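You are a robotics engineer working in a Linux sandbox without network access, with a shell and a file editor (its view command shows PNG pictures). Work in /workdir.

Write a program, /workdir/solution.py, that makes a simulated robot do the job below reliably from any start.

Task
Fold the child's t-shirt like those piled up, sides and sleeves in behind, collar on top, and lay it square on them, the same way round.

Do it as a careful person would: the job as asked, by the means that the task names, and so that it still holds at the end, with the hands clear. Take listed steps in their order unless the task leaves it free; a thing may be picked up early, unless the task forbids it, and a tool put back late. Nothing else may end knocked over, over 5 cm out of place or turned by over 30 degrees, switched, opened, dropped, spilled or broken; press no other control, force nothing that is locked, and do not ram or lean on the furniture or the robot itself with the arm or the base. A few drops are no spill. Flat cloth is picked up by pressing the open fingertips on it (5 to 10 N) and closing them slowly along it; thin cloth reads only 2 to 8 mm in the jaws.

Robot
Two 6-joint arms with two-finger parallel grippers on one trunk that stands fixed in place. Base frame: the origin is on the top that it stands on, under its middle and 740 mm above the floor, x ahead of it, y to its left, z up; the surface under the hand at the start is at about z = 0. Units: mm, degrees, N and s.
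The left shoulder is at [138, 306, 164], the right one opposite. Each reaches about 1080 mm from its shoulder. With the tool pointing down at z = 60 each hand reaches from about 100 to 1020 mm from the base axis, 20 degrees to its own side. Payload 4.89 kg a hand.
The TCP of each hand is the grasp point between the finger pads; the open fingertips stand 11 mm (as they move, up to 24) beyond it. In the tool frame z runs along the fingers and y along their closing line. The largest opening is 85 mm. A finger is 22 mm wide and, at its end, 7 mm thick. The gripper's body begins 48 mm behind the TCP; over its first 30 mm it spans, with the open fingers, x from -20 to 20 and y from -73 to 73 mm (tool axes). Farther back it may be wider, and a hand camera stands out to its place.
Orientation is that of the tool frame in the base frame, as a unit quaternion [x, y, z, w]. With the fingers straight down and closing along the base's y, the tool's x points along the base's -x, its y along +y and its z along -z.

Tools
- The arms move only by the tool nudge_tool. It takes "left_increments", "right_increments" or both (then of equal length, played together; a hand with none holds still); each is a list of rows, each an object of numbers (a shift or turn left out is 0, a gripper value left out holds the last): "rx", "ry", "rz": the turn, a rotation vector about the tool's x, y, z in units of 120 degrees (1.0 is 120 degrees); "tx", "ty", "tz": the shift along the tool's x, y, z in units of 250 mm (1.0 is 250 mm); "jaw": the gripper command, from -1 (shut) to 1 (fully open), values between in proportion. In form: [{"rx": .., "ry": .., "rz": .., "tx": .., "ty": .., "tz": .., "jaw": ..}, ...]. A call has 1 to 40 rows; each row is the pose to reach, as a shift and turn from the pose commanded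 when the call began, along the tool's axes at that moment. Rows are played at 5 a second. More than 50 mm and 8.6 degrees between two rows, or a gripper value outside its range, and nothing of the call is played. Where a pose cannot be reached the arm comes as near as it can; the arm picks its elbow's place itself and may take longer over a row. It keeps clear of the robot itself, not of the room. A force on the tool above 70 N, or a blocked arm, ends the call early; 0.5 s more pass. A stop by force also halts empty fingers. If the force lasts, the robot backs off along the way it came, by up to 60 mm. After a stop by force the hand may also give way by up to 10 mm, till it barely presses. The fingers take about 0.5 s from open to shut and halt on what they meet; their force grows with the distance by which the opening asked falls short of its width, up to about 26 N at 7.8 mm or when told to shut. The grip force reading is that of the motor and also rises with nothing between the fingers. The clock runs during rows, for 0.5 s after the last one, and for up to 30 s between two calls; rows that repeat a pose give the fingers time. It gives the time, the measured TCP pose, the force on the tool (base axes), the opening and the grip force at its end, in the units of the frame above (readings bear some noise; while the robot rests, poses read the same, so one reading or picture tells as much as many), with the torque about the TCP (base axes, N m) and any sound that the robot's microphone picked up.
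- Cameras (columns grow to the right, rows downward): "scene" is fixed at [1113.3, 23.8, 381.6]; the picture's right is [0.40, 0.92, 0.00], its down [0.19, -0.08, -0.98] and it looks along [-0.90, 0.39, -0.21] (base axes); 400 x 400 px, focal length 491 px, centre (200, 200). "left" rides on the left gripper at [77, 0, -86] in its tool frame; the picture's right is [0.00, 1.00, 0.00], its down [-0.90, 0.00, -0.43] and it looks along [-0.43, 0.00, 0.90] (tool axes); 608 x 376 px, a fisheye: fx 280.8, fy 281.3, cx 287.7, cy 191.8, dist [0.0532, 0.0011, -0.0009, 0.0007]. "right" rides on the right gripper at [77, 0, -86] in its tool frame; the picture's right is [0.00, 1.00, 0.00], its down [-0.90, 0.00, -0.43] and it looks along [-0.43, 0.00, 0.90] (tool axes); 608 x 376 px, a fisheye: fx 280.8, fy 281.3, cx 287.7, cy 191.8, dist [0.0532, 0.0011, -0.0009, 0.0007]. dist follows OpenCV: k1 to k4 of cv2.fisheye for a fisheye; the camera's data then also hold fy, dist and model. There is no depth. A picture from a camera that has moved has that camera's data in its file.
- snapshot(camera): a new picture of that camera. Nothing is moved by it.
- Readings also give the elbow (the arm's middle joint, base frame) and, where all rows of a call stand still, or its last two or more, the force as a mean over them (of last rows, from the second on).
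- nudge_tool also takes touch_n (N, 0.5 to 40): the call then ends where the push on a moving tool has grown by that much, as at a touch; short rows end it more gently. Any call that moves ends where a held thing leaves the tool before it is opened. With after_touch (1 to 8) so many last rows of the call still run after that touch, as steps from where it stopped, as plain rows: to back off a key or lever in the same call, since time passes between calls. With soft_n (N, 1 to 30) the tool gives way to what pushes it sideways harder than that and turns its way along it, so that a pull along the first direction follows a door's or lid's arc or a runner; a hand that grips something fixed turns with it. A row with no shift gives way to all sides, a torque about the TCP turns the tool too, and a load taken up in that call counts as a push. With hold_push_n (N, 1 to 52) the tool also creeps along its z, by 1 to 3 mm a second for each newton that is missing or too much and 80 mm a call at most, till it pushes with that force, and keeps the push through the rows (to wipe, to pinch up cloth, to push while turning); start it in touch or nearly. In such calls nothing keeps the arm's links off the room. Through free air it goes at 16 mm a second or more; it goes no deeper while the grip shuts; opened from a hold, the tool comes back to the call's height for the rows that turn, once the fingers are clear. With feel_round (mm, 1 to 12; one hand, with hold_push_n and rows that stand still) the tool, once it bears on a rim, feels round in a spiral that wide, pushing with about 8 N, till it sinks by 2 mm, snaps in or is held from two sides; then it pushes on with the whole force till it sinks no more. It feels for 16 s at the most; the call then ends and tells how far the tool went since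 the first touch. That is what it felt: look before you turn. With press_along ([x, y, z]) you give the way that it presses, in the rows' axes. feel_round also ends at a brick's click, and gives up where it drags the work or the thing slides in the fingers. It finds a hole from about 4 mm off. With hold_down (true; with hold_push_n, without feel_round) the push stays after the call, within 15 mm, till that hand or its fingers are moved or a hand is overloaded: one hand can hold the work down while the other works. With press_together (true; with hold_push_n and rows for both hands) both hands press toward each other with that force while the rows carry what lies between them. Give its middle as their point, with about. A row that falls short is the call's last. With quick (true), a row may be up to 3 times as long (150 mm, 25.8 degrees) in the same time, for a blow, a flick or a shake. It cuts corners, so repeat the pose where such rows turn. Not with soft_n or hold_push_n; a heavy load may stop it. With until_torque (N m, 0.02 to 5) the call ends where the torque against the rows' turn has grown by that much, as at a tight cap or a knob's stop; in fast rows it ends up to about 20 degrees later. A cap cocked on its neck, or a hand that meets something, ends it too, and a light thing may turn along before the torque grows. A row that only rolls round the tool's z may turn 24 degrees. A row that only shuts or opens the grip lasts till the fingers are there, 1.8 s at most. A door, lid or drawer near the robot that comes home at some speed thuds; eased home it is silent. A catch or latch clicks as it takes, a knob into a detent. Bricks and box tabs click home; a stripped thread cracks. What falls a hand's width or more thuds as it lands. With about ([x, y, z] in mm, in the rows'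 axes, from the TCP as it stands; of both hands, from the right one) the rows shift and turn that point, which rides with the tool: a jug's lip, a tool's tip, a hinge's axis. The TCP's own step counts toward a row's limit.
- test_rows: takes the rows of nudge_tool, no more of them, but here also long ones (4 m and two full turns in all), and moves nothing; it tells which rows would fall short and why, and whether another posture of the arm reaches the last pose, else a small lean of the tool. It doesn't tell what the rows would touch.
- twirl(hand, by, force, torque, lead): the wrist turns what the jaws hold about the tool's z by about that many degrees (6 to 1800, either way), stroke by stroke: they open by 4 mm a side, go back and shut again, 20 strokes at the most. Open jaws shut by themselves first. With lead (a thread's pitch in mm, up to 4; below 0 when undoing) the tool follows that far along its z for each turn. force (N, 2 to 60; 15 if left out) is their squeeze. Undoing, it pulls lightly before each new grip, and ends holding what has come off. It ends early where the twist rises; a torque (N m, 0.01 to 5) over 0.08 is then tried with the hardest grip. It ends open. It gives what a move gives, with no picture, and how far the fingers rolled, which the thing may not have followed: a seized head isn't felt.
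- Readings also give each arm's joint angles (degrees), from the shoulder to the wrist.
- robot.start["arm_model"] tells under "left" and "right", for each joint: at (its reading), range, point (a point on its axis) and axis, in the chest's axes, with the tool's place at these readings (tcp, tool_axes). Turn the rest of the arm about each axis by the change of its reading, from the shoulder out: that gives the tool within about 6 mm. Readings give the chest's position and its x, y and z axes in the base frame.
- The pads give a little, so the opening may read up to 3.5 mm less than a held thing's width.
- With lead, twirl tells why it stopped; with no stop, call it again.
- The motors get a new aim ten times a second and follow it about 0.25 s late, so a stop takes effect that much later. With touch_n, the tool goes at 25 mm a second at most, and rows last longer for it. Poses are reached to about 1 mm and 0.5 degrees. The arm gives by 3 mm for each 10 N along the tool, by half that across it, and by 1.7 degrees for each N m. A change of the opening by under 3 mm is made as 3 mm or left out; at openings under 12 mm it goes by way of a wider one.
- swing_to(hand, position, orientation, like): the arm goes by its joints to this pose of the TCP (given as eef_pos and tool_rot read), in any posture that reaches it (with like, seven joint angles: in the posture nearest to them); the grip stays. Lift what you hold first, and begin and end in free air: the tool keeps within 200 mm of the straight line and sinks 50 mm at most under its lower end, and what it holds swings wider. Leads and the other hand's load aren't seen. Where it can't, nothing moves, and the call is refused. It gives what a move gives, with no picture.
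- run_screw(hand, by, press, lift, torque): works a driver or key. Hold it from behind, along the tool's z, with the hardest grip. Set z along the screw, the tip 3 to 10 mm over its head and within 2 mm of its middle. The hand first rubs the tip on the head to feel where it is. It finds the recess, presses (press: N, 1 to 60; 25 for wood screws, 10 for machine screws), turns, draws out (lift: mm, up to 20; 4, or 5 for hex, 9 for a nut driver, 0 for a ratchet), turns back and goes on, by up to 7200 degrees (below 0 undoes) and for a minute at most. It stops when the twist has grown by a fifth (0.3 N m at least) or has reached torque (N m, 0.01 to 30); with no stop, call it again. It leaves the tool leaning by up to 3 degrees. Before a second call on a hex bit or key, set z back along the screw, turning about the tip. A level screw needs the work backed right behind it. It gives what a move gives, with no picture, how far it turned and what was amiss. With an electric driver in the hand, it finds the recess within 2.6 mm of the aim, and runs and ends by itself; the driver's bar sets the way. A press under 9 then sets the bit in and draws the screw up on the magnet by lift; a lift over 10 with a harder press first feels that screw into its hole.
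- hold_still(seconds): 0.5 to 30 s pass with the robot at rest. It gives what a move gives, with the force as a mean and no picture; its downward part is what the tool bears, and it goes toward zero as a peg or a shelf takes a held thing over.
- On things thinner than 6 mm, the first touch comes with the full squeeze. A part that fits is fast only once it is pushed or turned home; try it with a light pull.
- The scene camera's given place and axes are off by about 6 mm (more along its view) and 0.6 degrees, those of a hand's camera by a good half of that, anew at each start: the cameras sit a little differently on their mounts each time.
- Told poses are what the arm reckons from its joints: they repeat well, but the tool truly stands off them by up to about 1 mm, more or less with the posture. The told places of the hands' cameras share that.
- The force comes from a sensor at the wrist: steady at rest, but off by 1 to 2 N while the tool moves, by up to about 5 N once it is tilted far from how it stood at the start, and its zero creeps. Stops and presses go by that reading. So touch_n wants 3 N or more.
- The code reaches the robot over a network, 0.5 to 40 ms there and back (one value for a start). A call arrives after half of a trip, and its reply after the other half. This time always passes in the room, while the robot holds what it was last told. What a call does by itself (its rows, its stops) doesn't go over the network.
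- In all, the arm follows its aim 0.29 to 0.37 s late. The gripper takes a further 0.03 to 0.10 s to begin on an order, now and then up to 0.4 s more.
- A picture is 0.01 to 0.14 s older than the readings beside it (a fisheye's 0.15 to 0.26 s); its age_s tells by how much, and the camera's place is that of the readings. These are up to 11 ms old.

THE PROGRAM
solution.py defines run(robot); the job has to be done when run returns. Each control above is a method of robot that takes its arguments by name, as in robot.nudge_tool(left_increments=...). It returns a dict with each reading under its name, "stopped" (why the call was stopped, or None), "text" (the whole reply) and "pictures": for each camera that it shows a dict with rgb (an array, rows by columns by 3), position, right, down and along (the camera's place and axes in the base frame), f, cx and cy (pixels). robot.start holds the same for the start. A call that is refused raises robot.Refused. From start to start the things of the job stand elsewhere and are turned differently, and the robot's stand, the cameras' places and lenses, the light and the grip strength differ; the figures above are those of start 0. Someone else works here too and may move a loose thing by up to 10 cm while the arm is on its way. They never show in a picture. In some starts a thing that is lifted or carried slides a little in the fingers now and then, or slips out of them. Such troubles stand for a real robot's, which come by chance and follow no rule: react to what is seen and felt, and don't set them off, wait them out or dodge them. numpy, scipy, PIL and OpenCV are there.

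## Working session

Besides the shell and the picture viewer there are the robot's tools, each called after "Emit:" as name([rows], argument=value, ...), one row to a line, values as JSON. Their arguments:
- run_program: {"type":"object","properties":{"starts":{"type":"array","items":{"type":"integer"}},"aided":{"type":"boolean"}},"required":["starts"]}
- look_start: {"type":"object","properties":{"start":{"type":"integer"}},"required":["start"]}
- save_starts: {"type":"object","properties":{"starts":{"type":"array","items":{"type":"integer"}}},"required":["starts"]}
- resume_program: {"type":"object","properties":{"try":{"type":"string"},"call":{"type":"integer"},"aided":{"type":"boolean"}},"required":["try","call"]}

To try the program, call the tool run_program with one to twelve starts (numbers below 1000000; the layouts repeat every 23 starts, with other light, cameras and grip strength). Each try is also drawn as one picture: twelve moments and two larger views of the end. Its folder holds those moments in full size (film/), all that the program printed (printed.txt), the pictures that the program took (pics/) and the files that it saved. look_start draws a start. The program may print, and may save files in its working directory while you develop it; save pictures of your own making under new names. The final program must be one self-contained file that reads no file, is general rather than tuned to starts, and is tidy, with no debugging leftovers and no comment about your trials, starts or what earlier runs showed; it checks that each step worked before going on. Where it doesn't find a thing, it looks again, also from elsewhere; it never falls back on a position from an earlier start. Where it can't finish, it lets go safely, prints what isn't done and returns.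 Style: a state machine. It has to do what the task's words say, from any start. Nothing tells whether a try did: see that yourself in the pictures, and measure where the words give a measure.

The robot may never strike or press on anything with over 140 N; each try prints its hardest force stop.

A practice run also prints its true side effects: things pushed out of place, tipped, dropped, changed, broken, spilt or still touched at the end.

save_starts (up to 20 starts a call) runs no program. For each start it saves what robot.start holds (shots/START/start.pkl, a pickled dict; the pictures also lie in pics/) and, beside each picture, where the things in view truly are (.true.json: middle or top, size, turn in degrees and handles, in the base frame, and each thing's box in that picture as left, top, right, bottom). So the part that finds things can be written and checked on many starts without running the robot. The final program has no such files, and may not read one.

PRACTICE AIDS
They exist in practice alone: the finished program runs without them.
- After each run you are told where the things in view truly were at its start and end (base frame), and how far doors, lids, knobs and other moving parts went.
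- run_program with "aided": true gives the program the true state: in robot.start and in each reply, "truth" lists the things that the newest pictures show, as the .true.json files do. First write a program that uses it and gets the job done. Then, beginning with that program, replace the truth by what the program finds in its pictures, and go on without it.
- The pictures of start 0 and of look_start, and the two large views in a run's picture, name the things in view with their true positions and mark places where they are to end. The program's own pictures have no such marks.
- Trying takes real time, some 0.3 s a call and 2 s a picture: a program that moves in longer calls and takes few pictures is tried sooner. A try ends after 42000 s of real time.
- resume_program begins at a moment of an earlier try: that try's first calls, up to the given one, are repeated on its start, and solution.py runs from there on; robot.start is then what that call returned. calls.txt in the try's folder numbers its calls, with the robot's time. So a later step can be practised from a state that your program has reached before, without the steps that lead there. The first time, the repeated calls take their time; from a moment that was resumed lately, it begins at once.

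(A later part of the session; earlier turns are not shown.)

```bash
cd /workdir; cat src/30_camera.py src/40_scene.py src/50_shirt.py
```

```text
# ---------------------------------------------------------------- pictures

class Picture:
    """A picture of a hand camera, with the pixels that show the robot itself marked."""

    def __init__(self, data, hand, poses, widths):
        self.rgb = np.asarray(data["rgb"], np.float32)
        self.place = np.array(data["position"], float)
        self.axes = np.array([data["right"], data["down"], data["along"]], float)
        self.focal = np.array([data["f"], data.get("fy", data["f"])])
        self.centre = np.array([data["cx"], data["cy"]])
        self.distortion = np.array(data["dist"], float)
        self.clear = np.ones(self.rgb.shape[:2], np.uint8)
        self.hide_fingers(poses[hand], widths[hand])
        self.hide_spheres(TRUNK)
        for arm in HANDS:
            spheres = arm_shape(arm, poses[arm][None], widths[arm])[0][0]
            self.hide_spheres(spheres[:19] if arm == hand else spheres)

    def pixels(self, points):
        ray = (np.asarray(points, float) - self.place) @ self.axes.T
        off_axis = length(ray[..., :2]) + 1e-9
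        angle = np.arctan2(off_axis, ray[..., 2])
        bent = angle * np.polyval([*self.distortion[::-1], 1], np.minimum(angle, 1.5) ** 2)
        return self.centre + self.focal * ray[..., :2] * (bent / off_axis)[..., None]

    def hide(self, points):
        cv2.fillConvexPoly(self.clear, cv2.convexHull(self.pixels(points).round().astype(np.int32)), 0)

    def hide_fingers(self, hand_pose, width):
        turn, tip = orientation(hand_pose), finger_reach(width) - FINGERTIP
        boxes = [((-24, 24), (-45, 45), (-100, -72))]
        for side in (-1, 1):
            inner = side * width / 2
            boxes.append(((-14, 14), (inner - 3 * side, inner + 13 * side), (tip - 45, tip + 3)))
            boxes.append(((-20, 20), (inner - 4 * side, inner + 30 * side), (-80, tip - 44)))
        for box in boxes:
            grid = list(itertools.product(*(np.linspace(a, b, 3) for a, b in box)))
            self.hide(hand_pose[:3] + turn.apply(grid))

    def hide_spheres(self, spheres):
        ring = towards(np.arange(0, 360, 30))
        for sphere in spheres:
            sight = sphere[:3] - self.place
            if unit(sight) @ self.axes[2] > 0.1 and length(sight) > 1.5 * sphere[3]:
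                across = unit(np.cross(sight, self.axes[0] + 0.01 * self.axes[1]))
                self.hide(sphere[:3] + (1.15 * sphere[3] + 4) * ring @ [across, np.cross(unit(sight), across)])


class Plan:
    """The table seen from straight above: a square of cells, rows along x and columns along y."""

    def __init__(self, centre, half, cell=2.0):
        self.cell = cell
        self.corner = np.asarray(centre, float)[:2] - half
        self.size = int(2 * half / cell)
        self.points = self.place(np.stack(np.mgrid[:self.size, :self.size], -1))

    def place(self, cells):
        return self.corner + np.asarray(cells, float) * self.cell

    def cells(self, points):
        return (np.asarray(points, float) - self.corner) / self.cell

    def sample(self, image, points, outside=0.0):
        cells = np.moveaxis(self.cells(np.atleast_2d(points)), -1, 0)
        return ndimage.map_coordinates(np.asarray(image, np.float32), cells, order=1, cval=outside)

    def fill(self, *polygons):
        mask = np.zeros((self.size, self.size), np.uint8)
        for polygon in polygons:
            cv2.fillPoly(mask, [(self.cells(polygon)[:, ::-1] * 8).round().astype(np.int32)], 1, shift=3)
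        return mask > 0

    def outline(self, mask):
        contours, _ = cv2.findContours(mask.astype(np.uint8), cv2.RETR_EXTERNAL, cv2.CHAIN_APPROX_NONE)
        return self.place(max(contours, key=cv2.contourArea)[:, 0, ::-1])

    def depth(self, mask):
        """The distance to the edge of a mask: positive inside, negative outside."""
        inside, outside = (cv2.distanceTransform(m.astype(np.uint8), cv2.DIST_L2, 5) for m in (mask, ~mask))
        return np.where(mask, inside - 0.5, 0.5 - outside) * self.cell

    def project(self, picture, z):
        """What a picture shows at height z: colours, and where nothing hides them."""
        u, v = np.moveaxis(picture.pixels(at_height(self.points, z)).astype(np.float32), -1, 0)
        return (cv2.remap(picture.rgb, u, v, cv2.INTER_LINEAR, borderMode=cv2.BORDER_REPLICATE),
                cv2.remap(picture.clear, u, v, cv2.INTER_NEAREST) > 0)


def disc(radius):
    return cv2.getStructuringElement(cv2.MORPH_ELLIPSE, (2 * int(radius) + 1,) * 2)


def grown(mask, radius):
    return cv2.dilate(mask.astype(np.uint8), disc(radius)) > 0


def opened(mask, radius):
    return cv2.morphologyEx(mask.astype(np.uint8), cv2.MORPH_OPEN, disc(radius)) > 0


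def patches(mask, least):
    """The connected parts of a mask that have at least so many cells, largest first."""
    count, labels, stats, _ = cv2.connectedComponentsWithStats(mask.astype(np.uint8))
    return [labels == k for k in sorted(range(1, count), key=lambda k: -stats[k, 4]) if stats[k, 4] >= least]


def colour_masks(rgb):
    """Masks of the cloth as a whole and of the red and the yellow half of the kite printed on its chest."""
    red, green, blue = np.moveaxis(cv2.GaussianBlur(rgb, (0, 0), 0.7), -1, 0)
    total = red + green + blue + 20
    teal = opened((blue - red > 0.04 * total) & (green - red > 0.02 * total), 1)
    near = grown(teal, 12) & (red > 90)
    reds = opened(near & (red - green > 0.18 * total), 1)
    yellows = opened(near & ~reds & (np.minimum(red, green) - blue > 0.14 * total), 1)
    cloth = cv2.morphologyEx((teal | reds | yellows).astype(np.uint8), cv2.MORPH_CLOSE, disc(2))
    return ndimage.binary_fill_holes(cloth), reds, yellows


# ---------------------------------------------------------------- the table and the pile

def mirrored(half):
    """A whole outline from its right half, which runs from the bottom to the top."""
    half = np.array(half, float)
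    return np.vstack([half, half[::-1] * [-1, 1]])


class Frame:
    """Where a shirt-shaped thing lies: its own y points to the collar."""

    def __init__(self, origin, collar):
        self.origin, self.collar = np.array(origin, float), float(wrap(collar))

    def place(self, points):
        return self.origin + turned(points, self.collar - 90)

    def own(self, points):
        return turned(np.asarray(points, float) - self.origin, 90 - self.collar)


PILE_SIZE = np.array([180.0, 199.0])
PILE_OUTLINE = mirrored([(68, -94), (82, -83), (85, 58), (76, 73), (52, 83), (45, 92), (20, 84), (1, 82)])
PILE_KITE = np.array([0.0, -10.0])


def find_table(pictures, known):
    """The table's edges as (outward normal, offset): straight edges at z = 0 in two pictures or more."""
    plan, edges = Plan((450, 0), 880, 4.0), []
    for picture in pictures:
        rgb, clear = plan.project(picture, 0.0)
        clear = ~grown(~clear | colour_masks(rgb)[0], 5)
        smooth = cv2.GaussianBlur(np.log(rgb + 15), (0, 0), 1.2)
        dx, dy = np.gradient(smooth, axis=(0, 1))
        xx, yy, xy = (cv2.blur((a * b).sum(-1), (3, 3)) for a, b in ((dx, dx), (dy, dy), (dx, dy)))
        strength = np.sqrt(np.hypot(xx - yy, 2 * xy))
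        keep = clear & (strength > 0.012)
        edges.append((plan.points[keep], heading(np.column_stack([(xx - yy)[keep], 2 * xy[keep]])) / 2,
                      np.minimum(strength[keep] / 0.04, 1)))
    offsets = np.arange(-400, 1300, 4.0)
    support = np.zeros((360, len(offsets) - 1))
    for angle in range(360):
        votes = []
        for points, normal, weight in edges:
            along = abs(wrap(normal - angle, 180)) < 10
            votes.append(np.histogram(points[along] @ towards(angle), offsets, weights=weight[along])[0])
        votes = np.sort(ndimage.gaussian_filter1d(np.array(votes), 1, axis=1), axis=0)
        support[angle] = votes[-2] * (offsets[:-1] > (known @ towards(angle)).max() + 40)
    first = int(np.argmax(support.max(1).reshape(4, 90).sum(0)))
    table = []
    for angle in range(first, 360, 90):
        votes = support[angle]
        peaks = np.nonzero((votes >= max(20, 0.45 * votes.max())) & (votes == ndimage.maximum_filter1d(votes, 9)))[0]
        if len(peaks):
            table.append((towards(angle), offsets[peaks[0]] + 2))
    return table


def table_margin(table, points):
    return np.min([np.full(points.shape[:-1], 1000.0)] + [offset - points @ normal for normal, offset in table], 0)


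class Sight:
    """The cloth that a picture shows at a height, laid out on a plan."""

    def __init__(self, picture, centre, half, z):
        self.picture, self.z = picture, z
        self.plan = Plan(centre, half)
        rgb, clear = self.plan.project(picture, z)
        self.cloth, self.reds, self.yellows = (mask & clear for mask in colour_masks(rgb))
        self.clear = ~grown(~clear, 2)
        self.keep(self.cloth)

    def keep(self, mask):
        self.cloth = mask
        self.depth = self.plan.depth(mask)

    def depth_at(self, points):
        return self.plan.sample(self.depth, points, -50)

    def shows(self, points):
        return self.plan.sample(self.clear, points) > 0.9

    def behind(self, points):
        """Where points in space appear on the plan."""
        eye = self.picture.place
        return eye[:2] + (points[:, :2] - eye[:2]) * ((eye[2] - self.z) / (eye[2] - points[:, 2]))[:, None]

    def kites(self, least=300):
        """The frames of the kite prints with so many mm2 of each half in view; the yellow is on the wearer's right."""
        kites = []
        for patch in patches(grown((self.reds | self.yellows) & self.cloth, 1), 2 * least / self.plan.cell ** 2):
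            halves = [self.plan.points[patch & colour] for colour in (self.reds, self.yellows)]
            if min(len(half) for half in halves) * self.plan.cell ** 2 > least:
                red, yellow = (half.mean(0) for half in halves)
                kites.append(Frame((red + yellow) / 2, heading(yellow - red) - 90))
        return kites

    def settle(self, rim, guess, turns=(0,)):
        """Fit the points of a rim to the cloth's edge; returns their frame and the share that matches."""
        def misses(p):
            points = Frame(guess.origin + p[:2], guess.collar + p[2]).place(rim)
            return self.depth_at(points) * self.shows(points)

        def slopes(p):
            return np.column_stack([misses(p + step) - misses(p - step) for step in 0.5 * np.eye(3)])

        best = min((optimize.least_squares(misses, [0.0, 0.0, turn], slopes, loss="cauchy", f_scale=4,
                                           x_scale=5, max_nfev=25, xtol=1e-3) for turn in turns),
                   key=lambda result: result.cost)
        frame = Frame(guess.origin + best.x[:2], guess.collar + best.x[2])
        return frame, np.mean((abs(best.fun) < 8) & self.shows(frame.place(rim)))


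def find_piles(sight):
    """Whatever looks like a folded shirt, as (frame, share of its outline that matches)."""
    found = []
    for kite in sight.kites():
        frame, match = sight.settle(resample(PILE_OUTLINE, 6), Frame(kite.place(-PILE_KITE), kite.collar), (-10, 0, 10))
        if match > 0.4 and length(frame.own(kite.origin) - PILE_KITE) < 25:
            found.append((frame, match))
    return found


# ---------------------------------------------------------------- the shirt

SHIRT = mirrored([(140, 0), (140, 224), (177, 221), (214, 295), (112, 343), (55, 367), (45, 380), (1, 370)])
SHIRT_KITE = np.array([0.0, 280.0])
HEM_HALF, SHIRT_LENGTH = 140.0, 380.0


def along(corners, step=6.0):
    """Evenly spaced points along an open line."""
    corners = np.array(corners, float)
    return np.vstack([np.linspace(a, b, max(int(length(b - a) / step), 1), endpoint=False)
                      for a, b in zip(corners, corners[1:])])


class Tip:
    """A place where the cloth's outline sticks out, the way out of the cloth, and how unlike a sewn corner it is."""

    def __init__(self, sight, place, flaw=0.0):
        cloth = sight.plan.points[sight.cloth]
        self.place, self.flaw = np.array(place, float), flaw
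        self.outward = unit(self.place - cloth[length(cloth - self.place) < 45].mean(0))


def find_tips(sight):
    """The convex corners of the cloth's outline, those with straight edges at a right angle first."""
    rim = ndimage.gaussian_filter1d(resample(sight.plan.outline(sight.cloth), 2), 0.8, axis=0, mode="wrap")
    before, after = np.roll(rim, 12, 0) - rim, np.roll(rim, -12, 0) - rim
    sharpness = (unit(before) * unit(after)).sum(-1)
    sharpness[sight.depth_at(rim + 0.3 * (before + after)) < 0] = -1
    peaks = (sharpness > -0.7) & (sharpness == ndimage.maximum_filter1d(sharpness, 21, mode="wrap"))
    tips = []
    for peak in np.nonzero(peaks)[0]:
        edges = [rim[(peak + way * np.arange(4, 28)) % len(rim)] for way in (-1, 1)]
        fits = [np.linalg.svd(edge - edge.mean(0))[1:] for edge in edges]
        crooked = sum(spread[1] for spread, _ in fits) / 5
        tips.append(Tip(sight, rim[peak], crooked + 4 * abs(fits[0][1][0] @ fits[1][1][0])))
    return sorted(tips, key=lambda tip: tip.flaw)


def farthest_tip(sight, near, radius, way):
    """The part of the cloth round a place that lies farthest along a way, or None."""
    cloth = sight.plan.points[sight.cloth]
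    cloth = cloth[length(cloth - near) < radius]
    if len(cloth) == 0:
        return None
    reach = cloth @ way
    return Tip(sight, cloth[reach > reach.max() - 3].mean(0))


def find_hem(sight, tips):
    """The shirt's frame, if its whole hem and the lower ends of its sides lie open; else None."""
    rim = along([(-HEM_HALF, 130), (-HEM_HALF, 0), (HEM_HALF, 0), (HEM_HALF, 130)])
    inside = along([(-100, 40), (-100, 140), (100, 140), (100, 40)], 20)
    found = []
    for first, second in itertools.permutations(tips, 2):
        guess = Frame((first.place + second.place) / 2, heading(second.place - first.place) + 90)
        if 190 < length(second.place - first.place) < 310 and np.median(abs(sight.depth_at(guess.place(rim)))) < 14:
            frame, _ = sight.settle(rim, guess)
            near = abs(sight.depth_at(frame.place(rim))) < 13
            match = min(near[part].mean() for part in (rim[:, 0] == -HEM_HALF, rim[:, 1] == 0, rim[:, 0] == HEM_HALF))
            if match > 0.7 and np.all(sight.depth_at(frame.place(inside)) > 0):
                found.append((near.mean(), frame))
    return max(found, key=lambda f: f[0])[1] if found else None
```

```bash
cd /workdir; cat src/60_plan.py src/70_hands.py
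```

```text
# ---------------------------------------------------------------- planning moves with cloth in the hands

ROOMY, TIGHT = 18.0, 0.0
WORK_CENTRE = np.array([370.0, 0.0])
DRAG = 110.0
LEANS = (0, -12, 12, -24, 24)


class Grip:
    """A pinch: one fingertip stays at the place while the other sweeps the cloth in from outward."""

    def __init__(self, place, outward):
        self.place, self.outward = np.array(place, float), unit(outward)

    @classmethod
    def at_tip(cls, tip):
        return cls(tip.place - 38 * tip.outward, tip.outward)


class Carry:
    """What one hand does: its grip, the stations (place, height, turn) from there on, and its way off the cloth."""

    def __init__(self, grip, stations, leave):
        self.grip, self.stations, self.leave = grip, stations, unit(leave)
        self.keys = None

    def choices(self, hand, lean):
        """The key poses for each way round that the wrist may take the grip, leant about the closing line."""
        keys = []
        for place, z, turn in [(self.grip.place, 0, 0), *self.stations]:
            key = pose(place, z, turn, lean * turned(self.grip.outward, turn + 90))
            keys.append(within_reach(hand, key) if keys else key)
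        yaw = wrap(heading(self.grip.outward) - 90, 180)
        return [np.array(keys) + [0, 0, 0, yaw + turn, 0, 0] for turn in (0, -180, 180)]

    def swept(self, keys):
        """Poses all along the way, from above the grip to above the place where the hand leaves."""
        start, end = keys[0] + np.r_[22 * self.grip.outward, 0, 0, 0, 0], keys[-1] + np.r_[50 * self.leave, 0, 0, 0, 0]
        return np.vstack([raised(start, TRAVEL_HEIGHT), start, between(keys), end, raised(end, TRAVEL_HEIGHT)])


def within_reach(hand, hand_pose):
    """The pose, leant toward the shoulder as far as it takes to reach it."""
    back = SHOULDER[hand][:2] - hand_pose[:2]
    for lean in range(0, 50, 5):
        sine, cosine = math.sin(math.radians(lean)), math.cos(math.radians(lean))
        out = math.sqrt(max((length(back) - HAND_LENGTH * sine) ** 2 - WRIST_OFFSET ** 2, 0)) - WRIST_LINK * cosine
        up = hand_pose[2] + HAND_LENGTH * cosine - WRIST_LINK * sine - SHOULDER[hand][2]
        if math.hypot(out, up) < UPPER_ARM + FOREARM - 35:
            break
    return pose(hand_pose, hand_pose[2], hand_pose[3], lean * unit(back)) if lean else hand_pose


def between(keys, count=4):
    at = np.linspace(0, len(keys) - 1, count * (len(keys) - 1) + 1)
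    return np.column_stack([np.interp(at, range(len(keys)), column) for column in np.transpose(keys)])


def settle_keys(carries, leans):
    """Choose the key poses of the hands' carries; returns what is lost by leaning or by lack of room."""
    options = {h: [] if h in carries else [(None, 0, *own_room(h, parked(h)[None]))] for h in HANDS}
    best = math.inf, None
    for lean in leans:
        if abs(lean) >= best[0]:
            break
        for hand, carry in carries.items():
            for keys in carry.choices(hand, lean):
                spheres, margins = own_room(hand, carry.swept(keys))
                if margins.min() >= TIGHT:
                    options[hand].append((keys, abs(lean) + 0.01 * abs(keys[:, 3]).max(), spheres, margins))
        for left, right in itertools.product(options["left"], options["right"]):
            if abs(lean) <= max(left[1], right[1]) and left[1] + right[1] < best[0]:
                margin = min(left[3].min(), right[3].min(), gap(left[2], right[2]).min())
                loss = left[1] + right[1] + 3 * max(ROOMY - margin, 0)
                if margin >= TIGHT and loss < best[0]:
                    best = loss, dict(left=left[0], right=right[0])
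    if best[1]:
        for hand, carry in carries.items():
            carry.keys = best[1][hand]
    return best[0]


class Move:
    """Carries by hand, with the frame that the cloth is laid down in and the merit of doing it that way."""

    def __init__(self, merit, carries, frame=None):
        self.merit, self.carries, self.frame = merit, carries, frame


def best_move(moves, leans=(0,), sequel=None):
    """From moves in order of merit, the one that keeps most of it once the arms' room is counted."""
    best = None
    for move in moves:
        if best and move.merit <= best.merit + 5:
            break
        move.merit -= settle_keys(move.carries, leans)
        if sequel and move.merit > (best.merit if best else -math.inf):
            move.merit -= sequel(move.frame)
        if move.merit > (best.merit if best else -math.inf):
            best = move
    if best is None:
        raise Setback("the arms have no room for the next move")
    return best


def trouble(planner, *arguments):
    """How much merit a later move would lose."""
    try:
        return -planner(*arguments).merit
    except Setback:
        return 200.0


def either_way(first, second, frame=None, merit=0.0):
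    """Both ways of sharing two carries between the hands, the one with uncrossed arms first."""
    if first.grip.place[1] < second.grip.place[1]:
        first, second = second, first
    return [Move(merit, dict(left=first, right=second), frame),
            Move(merit, dict(left=copy.copy(second), right=copy.copy(first)), frame)]


class Ground:
    """How much room there is at each place of the table to lay cloth down."""

    def __init__(self, table, pile):
        self.plan = Plan(WORK_CENTRE, 900, 10.0)
        points = self.plan.points
        off_pile = length(np.maximum(abs(pile.own(points)) - PILE_SIZE / 2, 0)) - 25
        shoulders = [length(points - SHOULDER[hand][:2]) for hand in HANDS]
        self.free = np.minimum.reduce([off_pile, np.minimum(*shoulders) - 85, length(points) - 65])
        self.usable = np.minimum.reduce([self.free, table_margin(table, points) + 10, 900 - np.maximum(*shoulders),
                                         points[..., 0] - 40])

    def places(self, shape, trail):
        """Merits and frames for laying a shape that is dragged in over the points of a trail."""
        origins = np.stack(np.mgrid[100:700:25, -450:451:25], -1).reshape(-1, 2).astype(float)
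        merits, frames = [], []
        for collar in range(0, 360, 15):
            body, path = (origins[:, None] + turned(points, collar - 90) for points in (shape, trail))
            margin = np.minimum(self.plan.sample(self.usable, body, -300).min(1), 50)
            margin += 0.5 * np.minimum(self.plan.sample(self.free, path, -300).min(1), 0)
            merits.append(margin - 0.1 * length(body.mean(1) - WORK_CENTRE))
            frames.append(np.column_stack([origins, np.full(len(origins), collar)]))
        return np.concatenate(merits), np.concatenate(frames)


def plan_drawing_out(ground, grip, hands=HANDS):
    """One hand lifts the shirt clear of the table and lays it down in a line."""
    hang = 440.0
    shape = resample(mirrored([(40, -40), (90, 150), (90, hang - 60), (40, hang - 20)]), 45)
    merits, frames = ground.places(shape, np.array([(0, hang + 50)]))
    merits = merits - 25 * abs(np.cos(np.radians(frames[:, 2])))

    def moves():
        for number in np.argsort(-merits)[:150]:
            frame = Frame(frames[number, :2], frames[number, 2])
            leave = -towards(frame.collar)
            turn = float(wrap(heading(leave) - heading(grip.outward)))
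            stations = [(grip.place, 300, 0), (frame.place((0, hang)), hang + 30, turn), (frame.origin, 10, turn)]
            for hand in sorted(hands, key=lambda h: length(grip.place - SHOULDER[h][:2])):
                yield Move(merits[number] - 0.03 * abs(turn), {hand: Carry(grip, stations, leave)}, frame)

    return best_move(sorted(moves(), key=lambda move: -move.merit), LEANS)


def plan_spreading(ground, grips, body, span, shape, flips, sequel=None):
    """Both hands lift the shirt, hold it so far apart and lay it down as a sheet, turned over or not."""
    middle, across = (grips[0].place + grips[1].place) / 2, grips[1].place - grips[0].place
    if left_of(across) @ (body - middle) < 0:
        grips, across = grips[::-1], -across
    hang = shape[:, 1].max()
    merits, frames = ground.places(resample(shape, 40), along([(-90, hang + 70), (90, hang + 70)], 45))

    def carries(frame, flip, turn):
        for side, grip in zip((-1, 1), grips):
            outward = turned(grip.outward, -heading(across))
            mirror = np.array([-1, 1]) if flip else np.array([1, 1])
            twist = float(wrap(heading(outward * [1, -1]) - heading(-outward), 180)) if flip and TWIST else 0.0
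            start = frame.place(mirror * [side * length(across) / 2, hang + DRAG])
            halfway = (middle + frame.place((0, hang + DRAG))) / 2 + side * turned(across, turn / 2) / 2
            top, end = (frame.place(mirror * [side * span / 2, y]) for y in (hang + DRAG, 0))
            yield Carry(grip, [(grip.place, 130, 0), (halfway, 0.5 * hang + 120, (turn + twist) / 2),
                               (start, hang + 50, turn + twist), (top, hang + 20, turn + twist),
                               (end, 8, turn + twist)], turned(mirror * outward, frame.collar - 90))

    options = []
    for flip in flips:
        turns = wrap(frames[:, 2] - 90 + 180 * flip - heading(across))
        for left in (0, 1):
            to_left = towards(heading(across) + turns + 180 * (1 - left))
            rating = merits - 0.05 * abs(turns) - 200 * np.maximum(-0.2 - to_left[:, 1], 0)
            rating -= 200 * max(-0.5 - unit(across)[1] * (2 * left - 1), 0)
            options += [(rating[n], n, flip, turns[n], left) for n in np.argsort(-rating)[:200]]

    def moves():
        for rating, number, flip, turn, left in sorted(options, reverse=True)[:300]:
            frame = Frame(frames[number, :2], frames[number, 2])
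            pair = list(carries(frame, flip, turn))
            yield Move(rating, dict(left=pair[left], right=pair[1 - left]), frame)

    return best_move(moves(), sequel=sequel)


TWIST = True
RIDGE = 22.0
TUCK = dict(height=125.0, back=0.9, over=2.0, hem=16.0, top=336.0)


def plan_tucking(shirt, side, line):
    """Both hands pinch up the fold line, lift it till the sleeve hangs, and lay the shirt down on the flap."""
    outward, pair = shirt.place((side, 0)) - shirt.origin, []
    for y, taut in ((TUCK["hem"], -1), (TUCK["top"], 1)):
        top, end = (shirt.place((side * (line - RIDGE + x), y + taut)) for x in (-TUCK["back"] * TUCK["height"], TUCK["over"]))
        pair.append(Carry(Grip(shirt.place((side * (line - RIDGE), y)), outward),
                          [(top, TUCK["height"], 0), (end, 9, 0)], outward))
    return best_move(either_way(*pair, shirt), LEANS)


def plan_halving(strip, line, half_width, targets, floor=0.0, sequel=None):
    """Both hands pinch up the strip's waist and lay it down, hem half below, with its fold at a target's origin."""
    hang = SHIRT_LENGTH - line - RIDGE

    def moves():
        for merit, target in targets:
            turn, pair = float(wrap(target.collar - strip.collar)), []
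            middle = (strip.place((0, line + RIDGE + hang)) + target.place((0, RIDGE + hang + 30))) / 2
            for side in (-1, 1):
                x = side * (half_width - 15)
                stations = [(strip.place((x, line + RIDGE + 0.9 * hang)), hang + 25, 0),
                            (middle + turned((x, 0), strip.collar - 90 + turn / 2), floor + hang + 30, turn / 2),
                            (target.place((x + side, RIDGE + hang + 30)), floor + hang + 15, turn),
                            (target.place((x + side, RIDGE)), floor + 15, turn)]
                pair.append(Carry(Grip(strip.place((x, line + RIDGE)), -towards(strip.collar)), stations,
                                  -towards(target.collar)))
            yield from either_way(*pair, target, merit)

    return best_move(moves(), LEANS, sequel)


def plan_stacking(fold, size, pile, top):
    """One hand takes the folded shirt by the middle of its fold and lays it on the pile."""
    bite = 36.0
    hang, end = size - bite, bite - size / 2

    def moves():
        short = float(wrap(pile.collar - fold.collar))
        for hand in sorted(HANDS, key=lambda h: length(pile.origin - SHOULDER[h][:2])):
            for turn in (short, short - math.copysign(360, short)):
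                stations = [(fold.place((0, bite + 0.9 * hang)), hang + 20, 0),
                            (pile.place((0, end + hang + 40)), top + hang + 20, turn),
                            (pile.place((0, end)), top + 13, turn)]
                grip = Grip(fold.place((0, bite)), -towards(fold.collar))
                yield Move(0.0, {hand: Carry(grip, stations, -towards(pile.collar))}, pile)

    return best_move(moves(), LEANS)


# ---------------------------------------------------------------- handling cloth

PINCH_WIDTH = 45.0


def opening_rows(key, outward, widths, heights):
    """Poses that keep one fingertip where the shut tips of a key pose are while the jaws change."""
    along_tool = orientation(key).apply([0, 0, 1])
    low_edge = 11 * math.sin(math.radians(length(key[4:])))
    return np.array([key + np.r_[along_tool * (FINGERTIP - finger_reach(width))
                                 + at_height(outward * width / 2, height + low_edge), 0, 0, 0]
                     for width, height in zip(widths, heights)])


class Hands(Arms):
    """The ways in which the hands take cloth, carry it and let it go."""

    def picture(self, hand):
        data = self.robot.snapshot(camera=hand)["pictures"][hand]
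        return Picture(data, hand, {h: self.measured(h) for h in HANDS}, {h: self.width(h) for h in HANDS})

    def hover(self, carries):
        goals = {h: parked(h) for h in HANDS}
        for hand, carry in carries.items():
            goals[hand] = opening_rows(carry.keys[0], carry.grip.outward, [PINCH_WIDTH], [TRAVEL_HEIGHT])[0]
        self.travel(goals, dict.fromkeys(carries, PINCH_WIDTH))

    def pinch(self, carries, height):
        """Press the open fingertips on the cloth at this height, draw them shut along it and lift a little."""
        widths = PINCH_WIDTH * np.array([1, 1, 1, 1, 1, 1, 0.75, 0.5, 0.25, 0, 0, 0, 0, 0])
        heights = height + np.array([88, 48, 18, 5, 0.2, 0, 0, 0, 0, 0, 0.1, 0.2, 0.3, 12])
        rows = {h: opening_rows(c.keys[0], c.grip.outward, widths, heights) for h, c in carries.items()}
        stopped = self.play(rows, dict.fromkeys(carries, widths))
        if stopped:
            raise Setback(stopped)
        self.check_grips(carries)

    def check_grips(self, hands):
        for hand in hands:
            if not self.holds(hand):
                raise Setback("the %s hand holds no cloth" % hand)

    def follow(self, carries, first, last=None, **options):
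        """Carry the cloth through some of the key poses."""
        stopped = self.move({h: carry.keys[first:last] for h, carry in carries.items()}, **options)
        self.check_grips(carries)
        return stopped

    def let_go(self, ways):
        """Open, and stroke the pinched ridge flat on the way out."""
        rows = {}
        for hand, way in ways.items():
            low = opening_rows(self.aim[hand], way, [10, 20, 30, 30], [0, 0, 0, 0.2])
            sweep = [low[-1] + np.r_[way * out, up, 0, 0, 0] for out, up in ((14, 1), (28, 3), (38, 20), (40, 60))]
            rows[hand] = np.vstack([low, sweep])
        stopped = self.play(rows, dict.fromkeys(ways, [30] * 8))
        if stopped:
            raise Setback(stopped)
```

```bash
cd /workdir; cat src/80_job.py; cat dev/hooks.py dev/b1.py dev/mk.sh dev/v.py dev/film.py
```

```text
# ---------------------------------------------------------------- the job

PILE_TOP = 41.0
FOLD_LINE, WAIST_LINE = 90.0, 178.0
TUCKED_SIDE = [(FOLD_LINE - 2, 0), (FOLD_LINE - 2, 352), (55, 367), (45, 380), (1, 370)]


def with_sides(tucked):
    """The shirt's outline with these sides (-1, 1) folded in behind."""
    right, left = (np.array(TUCKED_SIDE, float) if side in tucked else SHIRT[:len(SHIRT) // 2] for side in (1, -1))
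    return np.vstack([right, left[::-1] * [-1, 1]])


PACKET = with_sides((-1, 1))
PACKET[:, 1] = np.maximum(PACKET[:, 1], WAIST_LINE + 2)
STAGES = {"flat": with_sides(()), "left in": with_sides((-1,)), "right in": with_sides((1,)),
          "strip": with_sides((-1, 1)), "packet": PACKET}


def recognise(sight):
    """The stage of folding that a face-up shirt is most like: (name, frame, match, overhang)."""
    found = []
    for kite in sight.kites():
        guess = Frame(kite.place(-SHIRT_KITE), kite.collar)
        for name, outline in STAGES.items():
            frame, match = sight.settle(resample(outline - SHIRT_KITE, 6), Frame(kite.origin, guess.collar), (-6, 6))
            frame = Frame(frame.place(-SHIRT_KITE), frame.collar)
            model = sight.plan.fill(frame.place(outline))
            shared = (model & sight.cloth).sum() / (model | sight.cloth).sum()
            found.append((shared, name, frame, match, -sight.plan.depth(model)[sight.cloth].min()))
    return max(found, key=lambda f: f[0], default=None)


def edges(sight, frame, low, high):
    """Where the cloth ends to the left and to the right between two levels of a frame."""
    rim = frame.own(sight.plan.outline(sight.cloth))
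    rim = rim[(rim[:, 1] > low) & (rim[:, 1] < high)]
    return np.median(rim[rim[:, 0] < 0, 0]), np.median(rim[rim[:, 0] > 0, 0])


class Job:
    """The state machine: each state does one step and returns the next state."""

    def __init__(self, robot):
        self.hands = Hands(robot)
        self.table, self.pile, self.where = [], None, WORK_CENTRE
        self.sight = self.shirt = None
        self.ends = []
        self.regrips = 0

    def run(self):
        state = self.survey
        for _ in range(60):
            try:
                state = state()
            except Setback as setback:
                print("setback:", setback)
                state = self.recover
            if state is None:
                return

    # ------------------------------------------------------------ looking

    def look(self, place, height, attempt=0):
        """A picture from above a place; each further attempt is from elsewhere."""
        views = []
        for yaw, back in itertools.product((0, -40, 40, -90, 90), (15, 90)):
            for hand in sorted(HANDS, key=lambda h: length(place - SHOULDER[h][:2])):
                goals = {OTHER[hand]: parked(OTHER[hand]),
                         hand: pose(place - back * towards(yaw), height, yaw, 10 * towards(yaw))}
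                if len(views) <= attempt and room(goals, OPEN) > ROOMY:
                    views.append((hand, goals))
        if not views:
            raise Setback("no hand can look at the place")
        hand, goals = views[attempt % len(views)]
        self.hands.travel(goals, {hand: OPEN})
        return self.hands.picture(hand)

    def follow_pile(self, picture):
        """Take the pile's place from a picture that shows it well."""
        piles = find_piles(Sight(picture, self.pile.origin, 260, PILE_TOP - 5))
        for frame, match in piles:
            moved = length(frame.origin - self.pile.origin)
            if match > 0.7 and 15 < moved < 140:
                self.pile = frame

    def pile_mask(self, sight):
        box = self.pile.place(mirrored([PILE_SIZE / [2, -2] + [6, -4], PILE_SIZE / 2 + [6, 2]]))
        corners = sight.behind(np.vstack([at_height(box, 0.0), at_height(box, PILE_TOP)]))
        return sight.plan.fill(cv2.convexHull(corners.astype(np.float32))[:, 0])

    def shirt_in(self, picture, centre, half, z=4.0):
        """What a picture shows of the shirt alone, or None."""
        sight = Sight(picture, centre, half, z)
        parts = patches(opened(sight.cloth & ~self.pile_mask(sight) & (table_margin(self.table, sight.plan.points) > -60), 1), 1000)
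        if not parts:
            return None
        sight.keep(parts[0])
        return sight

    def see_shirt(self):
        """Look until the whole shirt is in view from nearly straight above."""
        attempt = 0
        for _ in range(7):
            picture = self.look(self.where, 480, attempt)
            self.follow_pile(picture)
            sight = self.shirt_in(picture, self.where, 420)
            if sight:
                rim = sight.plan.outline(sight.cloth)
                centre = (rim.min(0) + rim.max(0)) / 2
                shift, self.where = length(centre - self.where), centre
                if shift < 110 and np.mean(~sight.shows(rim)) <= 0.01 + 0.03 * attempt:
                    return sight
            if not sight or shift < 50:
                attempt += 1
        return None

    def survey(self):
        """Find the table's edges, the pile and the shirt."""
        hands = self.hands
        pictures = []
        for yaw in (0, 45, -30):
            goals = {h: pose((330, 230 * SIDE[h]), 520, yaw * SIDE[h], 8 * towards(yaw * SIDE[h])) for h in HANDS}
            if not pictures and hands.reading is hands.robot.start:
                widths = {h: hands.width(h) for h in HANDS}
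                pictures += [Picture(hands.reading["pictures"][h], h, hands.aim, widths) for h in HANDS]
            hands.travel(goals, dict.fromkeys(HANDS, OPEN))
            pictures += [hands.picture(h) for h in HANDS]
            piles = [pile for p in pictures for pile in find_piles(Sight(p, (450, 0), 800, PILE_TOP - 5))]
            if piles:
                self.pile = max(piles, key=lambda pile: pile[1])[0]
                self.table = find_table(pictures, np.array([SHOULDER[h][:2] for h in HANDS] + [self.pile.origin]))
                sights = [s for s in (self.shirt_in(p, (450, 0), 800, 30.0) for p in pictures[-2:]) if s]
                if sights:
                    sight = max(sights, key=lambda s: s.cloth.sum())
                    self.where = sight.plan.points[sight.cloth].mean(0)
                    return self.examine
        print("not done: the pile or the shirt was not found")
        return None

    def examine(self):
        """Look at the shirt and choose what to do with it."""
        self.sight = sight = self.see_shirt()
        if sight is None:
            return self.survey
        stage = recognise(sight)
        self.tips = find_tips(sight)
        self.hem = find_hem(sight, self.tips)
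        if stage:
            shared, name, self.shirt, match, overhang = stage
            if name == "flat" and shared > 0.88 and self.hem:
                return self.tuck_first_side
            if name in ("left in", "right in") and shared > 0.82:
                self.tucked = -1 if name == "left in" else 1
                return self.tuck_second_side
            if name == "strip" and shared > 0.78:
                return self.fold_in_half
            if name == "packet" and shared > 0.72:
                return self.stack
        if self.hem:
            return self.spread_by_hem
        if len(self.ends) == 1:
            return self.spread_by_ends
        if len(self.ends) == 2 and self.regrips < 3:
            return self.spread_by_corner
        return self.draw_out

    # ------------------------------------------------------------ taking hold and laying down

    def take(self, move, height=0.5):
        """Pinch the cloth for a move, if it still lies as it was seen."""
        self.ends = []
        self.hands.hover(move.carries)
        hand, carry = next(iter(move.carries.items()))
        near = Sight(self.hands.picture(hand), carry.grip.place, 160, self.sight.z)
        rim = self.sight.plan.outline(self.sight.cloth)
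        rim = rim[length(rim - carry.grip.place) < 60]
        rim = rim[near.shows(rim)] if len(rim) else rim
        self.miss = np.percentile(abs(near.depth_at(rim)), 60) if len(rim) > 10 else 0
        if self.miss > 20:
            raise Setback("the shirt is no longer where it was seen")
        self.hands.pinch(move.carries, height)

    def lay(self, move, first, shift=35):
        """Go through the last key poses of a move and let go."""
        self.hands.follow(move.carries, first, shift=shift)
        self.ends = [self.hands.aim[hand][:2] for hand in move.carries]
        self.hands.let_go({hand: carry.leave for hand, carry in move.carries.items()})

    def ground(self):
        return Ground(self.table, self.pile)

    # ------------------------------------------------------------ spreading the shirt out

    def draw_out(self):
        """Take a corner in one hand and lay the shirt down in a line from it."""
        self.regrips = 0
        move = plan_drawing_out(self.ground(), Grip.at_tip(self.tips[0]))
        self.take(move)
        self.hands.follow(move.carries, 1, -1)
        self.lay(move, -1, 40)
        self.where = move.frame.place((0, 190))
        return self.examine

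    def spread(self, tips, span, shape, flips, sequel=None):
        """Take two tips, draw the cloth taut between them in the air and lay it down as a sheet."""
        body = self.sight.plan.points[self.sight.cloth].mean(0)
        move = plan_spreading(self.ground(), [Grip.at_tip(tip) for tip in tips], body, span, shape, flips, sequel)
        self.take(move)
        self.hands.follow(move.carries, 1, -2)
        left, right = (move.carries[hand] for hand in HANDS)
        across = unit(left.keys[-1, :2] - right.keys[-1, :2])
        for carry in (left, right):
            carry.keys[-2, 2] = carry.keys[-3, 2]
        if self.hands.follow(move.carries, -2, -1, shift=10, touch_n=3):
            spare = span - length(self.hands.aim["left"][:2] - self.hands.aim["right"][:2]) + 8
            left.keys[-2:, :2] -= across * spare / 2
            right.keys[-2:, :2] += across * spare / 2
        for carry in (left, right):
            carry.keys[-2, 2] -= 30
        self.lay(move, -2)
        self.where = move.frame.place((0, shape[:, 1].max() / 2 - 10))
        return self.examine

    def spread_by_ends(self):
        """Take the end that the shirt was drawn out by, and the end farthest from it."""
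        body = self.sight.plan.points[self.sight.cloth].mean(0)
        held = farthest_tip(self.sight, self.ends[0], 80, unit(self.ends[0] - body))
        if held is None:
            return self.draw_out
        far = max(self.tips, key=lambda tip: length(tip.place - held.place) - 5 * tip.flaw)
        span = max(length(far.place - held.place) - 20, 400)
        return self.spread([held, far], span, mirrored([(span / 2 + 30, -25), (140, 260)]), (False, True))

    def spread_by_corner(self):
        """Take a corner that has come to lie open, and the nearer of the ends that were held last."""
        self.regrips += 1
        first, second = self.ends
        free = [tip for tip in self.tips if abs(left_of(unit(second - first)) @ (tip.place - first)) > 110]
        if not free:
            return self.draw_out
        if length(free[0].place - first) > length(free[0].place - second):
            first, second = second, first
        held = farthest_tip(self.sight, first, 80, unit(first - second))
        if held is None:
            return self.draw_out
        span = length(free[0].place - held.place) + 10
        shape = mirrored([(span / 2 + 40, -25), (span / 2 + 40, 250), (120, 370)])
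        return self.spread([held, free[0]], span, shape, (False, True))

    def spread_by_hem(self):
        """Take both corners of the hem and lay the shirt out flat, front up if it can be told which that is."""
        tips = []
        for side in (-1, 1):
            way = self.hem.place(unit([side, -1])) - self.hem.origin
            tip = farthest_tip(self.sight, self.hem.place((side * HEM_HALF, 0)), 70, way)
            tip.outward = way
            tips.append(tip)
        kites = self.sight.kites(40)
        if kites:
            face_down = abs(wrap(kites[0].collar - self.hem.collar)) > 110
        else:
            face_down = self.hem.own(self.sight.plan.points[self.sight.cloth])[:, 1].max() > 325

        def sequel(frame):
            shirt = Frame(frame.place((0, -27)), frame.collar)
            return 0.5 * (sum(trouble(plan_tucking, shirt, side, FOLD_LINE) for side in (-1, 1))
                          + trouble(plan_halving, shirt, WAIST_LINE, FOLD_LINE, [(0, Frame(shirt.place((0, WAIST_LINE)), shirt.collar))]))

        return self.spread(tips, length(tips[0].place - tips[1].place) - 25, SHIRT - [0, 27], (face_down,), sequel)

    # ------------------------------------------------------------ folding

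    def tuck(self, side, line):
        move = plan_tucking(self.shirt, side, line)
        self.take(move, TUCK.get("z", 0.5))
        self.hands.follow(move.carries, 1, 2, shift=30)
        self.lay(move, 2, 25)
        self.ends = []
        return self.examine

    def tuck_first_side(self):
        side = min((-1, 1), key=lambda s: trouble(plan_tucking, self.shirt, s, FOLD_LINE))
        return self.tuck(side, FOLD_LINE)

    def tuck_second_side(self):
        return self.tuck(-self.tucked, FOLD_LINE)

    def fold_in_half(self):
        left, right = edges(self.sight, self.shirt, WAIST_LINE - 30, WAIST_LINE + 30)
        strip = Frame(self.shirt.place(((left + right) / 2, 0)), self.shirt.collar)
        size, centre = SHIRT_LENGTH - WAIST_LINE, strip.place((0, 230))
        targets = [(-0.1 * abs(turn), Frame(centre - size / 2 * towards(strip.collar + turn), strip.collar + turn))
                   for turn in (0, -30, 30, -60, 60)]
        move = plan_halving(strip, WAIST_LINE, (right - left) / 2, targets,
                            sequel=lambda fold: trouble(plan_stacking, fold, size, self.pile, PILE_TOP))
        self.take(move, TUCK.get("zh", 2.5))
        self.hands.follow(move.carries, 1, -1, shift=35)
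        self.lay(move, -1, 25)
        self.where, self.ends = centre, []
        return self.examine

    def stack(self):
        left, right = edges(self.sight, self.shirt, WAIST_LINE + 25, 335)
        own = self.shirt.own(self.sight.plan.outline(self.sight.cloth))
        bottom = np.median(own[(abs(own[:, 0]) < 40) & (own[:, 1] < 280), 1])
        fold = Frame(self.shirt.place(((left + right) / 2, bottom)), self.shirt.collar)
        size = own[:, 1].max() - bottom
        piles = find_piles(Sight(self.look(self.pile.origin, 330), self.pile.origin, 240, PILE_TOP - 5))
        if piles:
            self.pile = min(piles, key=lambda pile: length(pile[0].origin - self.pile.origin))[0]
        move = plan_stacking(fold, size, self.pile, PILE_TOP)
        self.take(move, TUCK.get("zs", 3.0))
        self.hands.follow(move.carries, 1, -1, shift=35)
        self.lay(move, -1, 25)
        return self.check

    def check(self):
        self.look(self.pile.origin, 330)
        self.hands.travel({h: parked(h) for h in HANDS})
        return None

    # ------------------------------------------------------------ after a setback

    def recover(self):
        """Put down whatever the hands still hold, without dropping it."""
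        hands = self.hands
        holding = [h for h in HANDS if hands.holds(h)]
        if holding and hands.aim[holding[0]][2] > 60:
            hand = holding[0]
            hands.play({OTHER[hand]: hands.aim[OTHER[hand]][None] + [0, 0, 3, 0, 0, 0]}, {OTHER[hand]: PINCH_WIDTH})
            hands.travel({OTHER[hand]: parked(OTHER[hand])})
            now = hands.aim[hand]
            move = plan_drawing_out(self.ground(), Grip(now[:2], towards(now[3] + 90)), [hand])
            move.carries[hand].keys[:, 3] = np.linspace(now[3], now[3], len(move.carries[hand].keys))
            hands.move({hand: move.carries[hand].keys[1:-1]})
            self.lay(move, -1, 40)
            self.where = move.frame.place((0, 190))
        else:
            low = [h for h in HANDS if hands.aim[h][2] < 60]
            if low:
                hands.play({h: hands.aim[h] + np.outer([1, 2, 3, 40, 80], [0, 0, 1, 0, 0, 0]) for h in low},
                           dict.fromkeys(low, PINCH_WIDTH))
        return self.examine


def run(robot):
    Job(robot).run()

# ================================================================ development hooks
import os, pickle, time, traceback
T0 = time.time()
LOG = []; STATE = ['']
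def dlog(*a):
    with open("dev.txt", "a") as f: print(*a, file=f)
def start_no(): return int(os.getcwd().split("start")[-1].split("_")[0])
def tee(truth):
    for t in truth or []:
        if t["name"] == "small t-shirt": return t
class Spy:
    def __init__(s, robot):
        s.r = robot; s.start = robot.start; s.Refused = robot.Refused; s.n = 0; s.last = robot.start; s.truth = robot.start.get("truth")
    def __getattr__(s, name):
        def f(**kw):
            r = getattr(s.r, name)(**kw); s.n += 1
            if name == "snapshot":
                s.truth = r.get("truth"); t = tee(s.truth)
                LOG.append(dict(call=s.n, hand=kw["camera"], data=dict(r["pictures"][kw["camera"]]), truth=s.truth, reading={k: v for k, v in s.last.items() if k not in ("pictures", "arm_model", "text")}))
                dlog(s.n, "snap#%d" % (len(LOG) - 1), kw["camera"], t and (t["own_corners"], t["neck"], t["lies_open"], t["top_z"]))
                LOG[-1]["state"] = STATE[0]; f_ = open("log.pkl", "ab"); pickle.dump(LOG[-1], f_); f_.close(); LOG[-1] = None
            elif name == "test_rows": pass
            else:
                s.last = r
                rows = max([len(v) for k, v in kw.items() if k.endswith("increments")] + [0])
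                dlog(s.n, "t=%.1f real=%.0f rows=%d" % (r["clock"], time.time() - T0, rows), *["|%s %s w%.1f g%.0f F%s" % (h[0], [round(v) for v in r[h + "_eef_pos"]], r[h + "_width"], r[h + "_grip_force"], r[h + "_contact_force"]) for h in HANDS], (r["stopped"] or "")[:90])
            return r
        return f

STATES = "survey examine draw_out spread_by_ends spread_by_corner spread_by_hem tuck_first_side tuck_second_side fold_in_half stack check recover".split()
def dev_run(robot, limit=220, peek=()):
    robot = Spy(robot); J = Job(robot); trail = []
    for name in STATES:
        if not hasattr(J, name): continue
        def w(f=getattr(J, name), name=name):
            if robot.last["clock"] > limit and name not in ("examine", "check", "stack"): trail.append("TIMEOUT"); return None
            STATE[0] = name; dlog("== " + name)
            if name != "examine": trail.append(name.replace("spread_by_", "").replace("_side", ""))
            try: r = f()
            except Setback as e: dlog("SETBACK", e); raise
            if name == "survey": dlog("pile", J.pile and (J.pile.origin.round(), round(J.pile.collar)), [(round(heading(n)), o) for n, o in J.table], J.where)
            return r
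        setattr(J, name, w)
    take0, lay0, rec0 = J.take, J.lay, recognise
    def take(move, *a, **k):
        dlog("move", round(move.merit), move.frame.origin.round(), round(move.frame.collar), {h: (c.grip.place.round().tolist(), c.keys[0, 3:].round().tolist(), c.keys[-1].round().tolist()) for h, c in move.carries.items()})
        try: take0(move, *a, **k)
        finally: dlog("miss", getattr(J, "miss", None))
    def lay(move, *a, **k):
        if STATE[0] in peek: robot.snapshot(camera="scene")
        lay0(move, *a, **k)
    def rec(sight):
        r = rec0(sight); dlog("stage", r and (r[1], round(r[0], 2), r[2].origin.round(), round(r[2].collar), round(r[3], 2), round(r[4]))); return r
    J.take, J.lay = take, lay; globals()["recognise"] = rec
    try: J.run()
    except Exception: dlog(traceback.format_exc()); print(traceback.format_exc()[-400:])
    print(" ".join(trail), "t=%.0f" % robot.last["clock"])
def run(robot):
    global TWIST
    k = [115, 116, 118, 119, 122, 123, 120, 121, 124, 127, 132, 133].index(start_no())
    TWIST = k % 3 != 2
    if k % 2: TUCK.update(z=-1.5, zh=0.5, zs=1.5)
    if k % 4 >= 2: TUCK.update(height=155., back=1.0, over=4.)
    dlog("variant", TWIST, TUCK)
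    dev_run(robot, 190, ("tuck_first_side", "tuck_second_side", "fold_in_half", "stack"))
#!/bin/bash
cd /workdir; cat src/*.py "$@" > solution.py
import sys; sys.path.insert(0,'/workdir')
import glob
exec(''.join(open(f).read() for f in sorted(glob.glob('/workdir/src/*.py'))))
import pickle
def ld(r):
    f=open(f'/workdir/runs/{r}/log.pkl','rb'); L=[]
    while True:
        try: L.append(pickle.load(f))
        except EOFError: break
    return L[0] if isinstance(L[0],list) else L
def tee(truth):
    for t in truth or []:
        if t["name"] == "small t-shirt": return t
class FR:
    def __init__(s,r): s.start=r
def pic(e):
    if isinstance(e,tuple): e=dict(hand=e[1],data=e[2],reading=e[4])
    a=Arms(FR(e['reading']))
    return Picture(e['data'],e['hand'],a.aim,{h:a.width(h) for h in HANDS})
def truth(e): return tee(e[3] if isinstance(e,tuple) else e['truth'])
def u8(im): return np.clip(im,0,255).astype(np.uint8).copy()
def px(plan,p): return tuple(int(round(v)) for v in plan.cells(np.asarray(p)[:2])[::-1])
def poly(im,plan,P,c=(255,255,0),closed=True): cv2.polylines(im,[(plan.cells(P)[:,::-1]*8).round().astype(np.int32)],closed,c,1,cv2.LINE_AA,shift=3)
def top(e,c=None,R=270,res=1.5,z=5,lab='',marks=True,gain=1):
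    t=truth(e); P=pic(e)
    if c is None: c=t['centre']
    pl=Plan(c,R,res); im,ok=pl.project(P,z); im=u8(im*gain*np.where(ok,1,.6)[...,None])
    if t and marks:
        for p,n in zip(t['own_corners']+[t['neck']],['h0','h1','s2','s3','n']):
            u=px(pl,p); cv2.circle(im,u,2,(255,255,0),-1); cv2.putText(im,n,u,0,.4,(255,255,255))
    cv2.putText(im,str(lab),(3,15),0,.5,(255,255,0))
    return im,pl
def sheet(ims,n,name='a'):
    H=max(i.shape[0] for i in ims); W=max(i.shape[1] for i in ims)
    ims=[np.pad(i,((0,H-i.shape[0]),(0,W-i.shape[1]),(0,0))) for i in ims]
    ims+= [ims[0]*0]*(-len(ims)%n)
    cv2.imwrite(f'/workdir/view/{name}.png',np.vstack([np.hstack(ims[k:k+n]) for k in range(0,len(ims),n)])[:,:,::-1])
def shot(s,h):
    import json
    d=pickle.load(open(f'/workdir/shots/{s}/start.pkl','rb')); th={}
    for c in ['left','right','scene']:
        for t in json.load(open(f'/workdir/shots/{s}/pics/000_{c}.true.json'))['things']: th[t['name']]=t
    return dict(hand=h,data=d['pictures'][h],reading=d,truth=list(th.values()))
def hand_of(e): return e[1] if isinstance(e,tuple) else e['hand']
def sight_of(e,c=None,z=4):
    t=truth(e); c=c if c is not None else t['centre'][:2]
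    S=Sight(pic(e),c,340,z); ps=patches(S.cloth,50)
    S.keep(min(ps,key=lambda m:length(S.plan.points[m]-c).min())); return S
def render(S,gain=1.2,lab=''):
    im,ok=S.plan.project(S.picture,S.z); im=u8(im*gain*np.where(ok,1,.6)[...,None])
    cv2.putText(im,str(lab),(3,15),0,.45,(255,255,0)); return im
from v import *
import re
def examined(r):
    """(entry, following state) for the last picture of each examine"""
    L=ld(r); out=[]
    for k,e in enumerate(L):
        if e['state'] in('examine','check') and (k+1==len(L) or L[k+1]['state']!=e['state']): out.append((k,e,L[k+1]['state'] if k+1<len(L) else 'end'))
    return out
def strip(r,first=1,last=99,R=290,res=2.9):
    ims=[]
    for k,e,nx in examined(r)[first:last]:
        if truth(e): ims.append(top(e,None,R,res,5,f"{r[9:]}#{k}>{nx.replace('spread_by_','')[:8]}",gain=1.2)[0])
    return ims
if __name__=='__main__':
    b=sys.argv[1]; n=int(sys.argv[2]); ims=[]
    for s in sys.argv[3:]:
        x=strip(f'{b}_start{s}')[:n]; ims+=x+[x[0]*0]*(n-len(x))
    sheet(ims,n)
```

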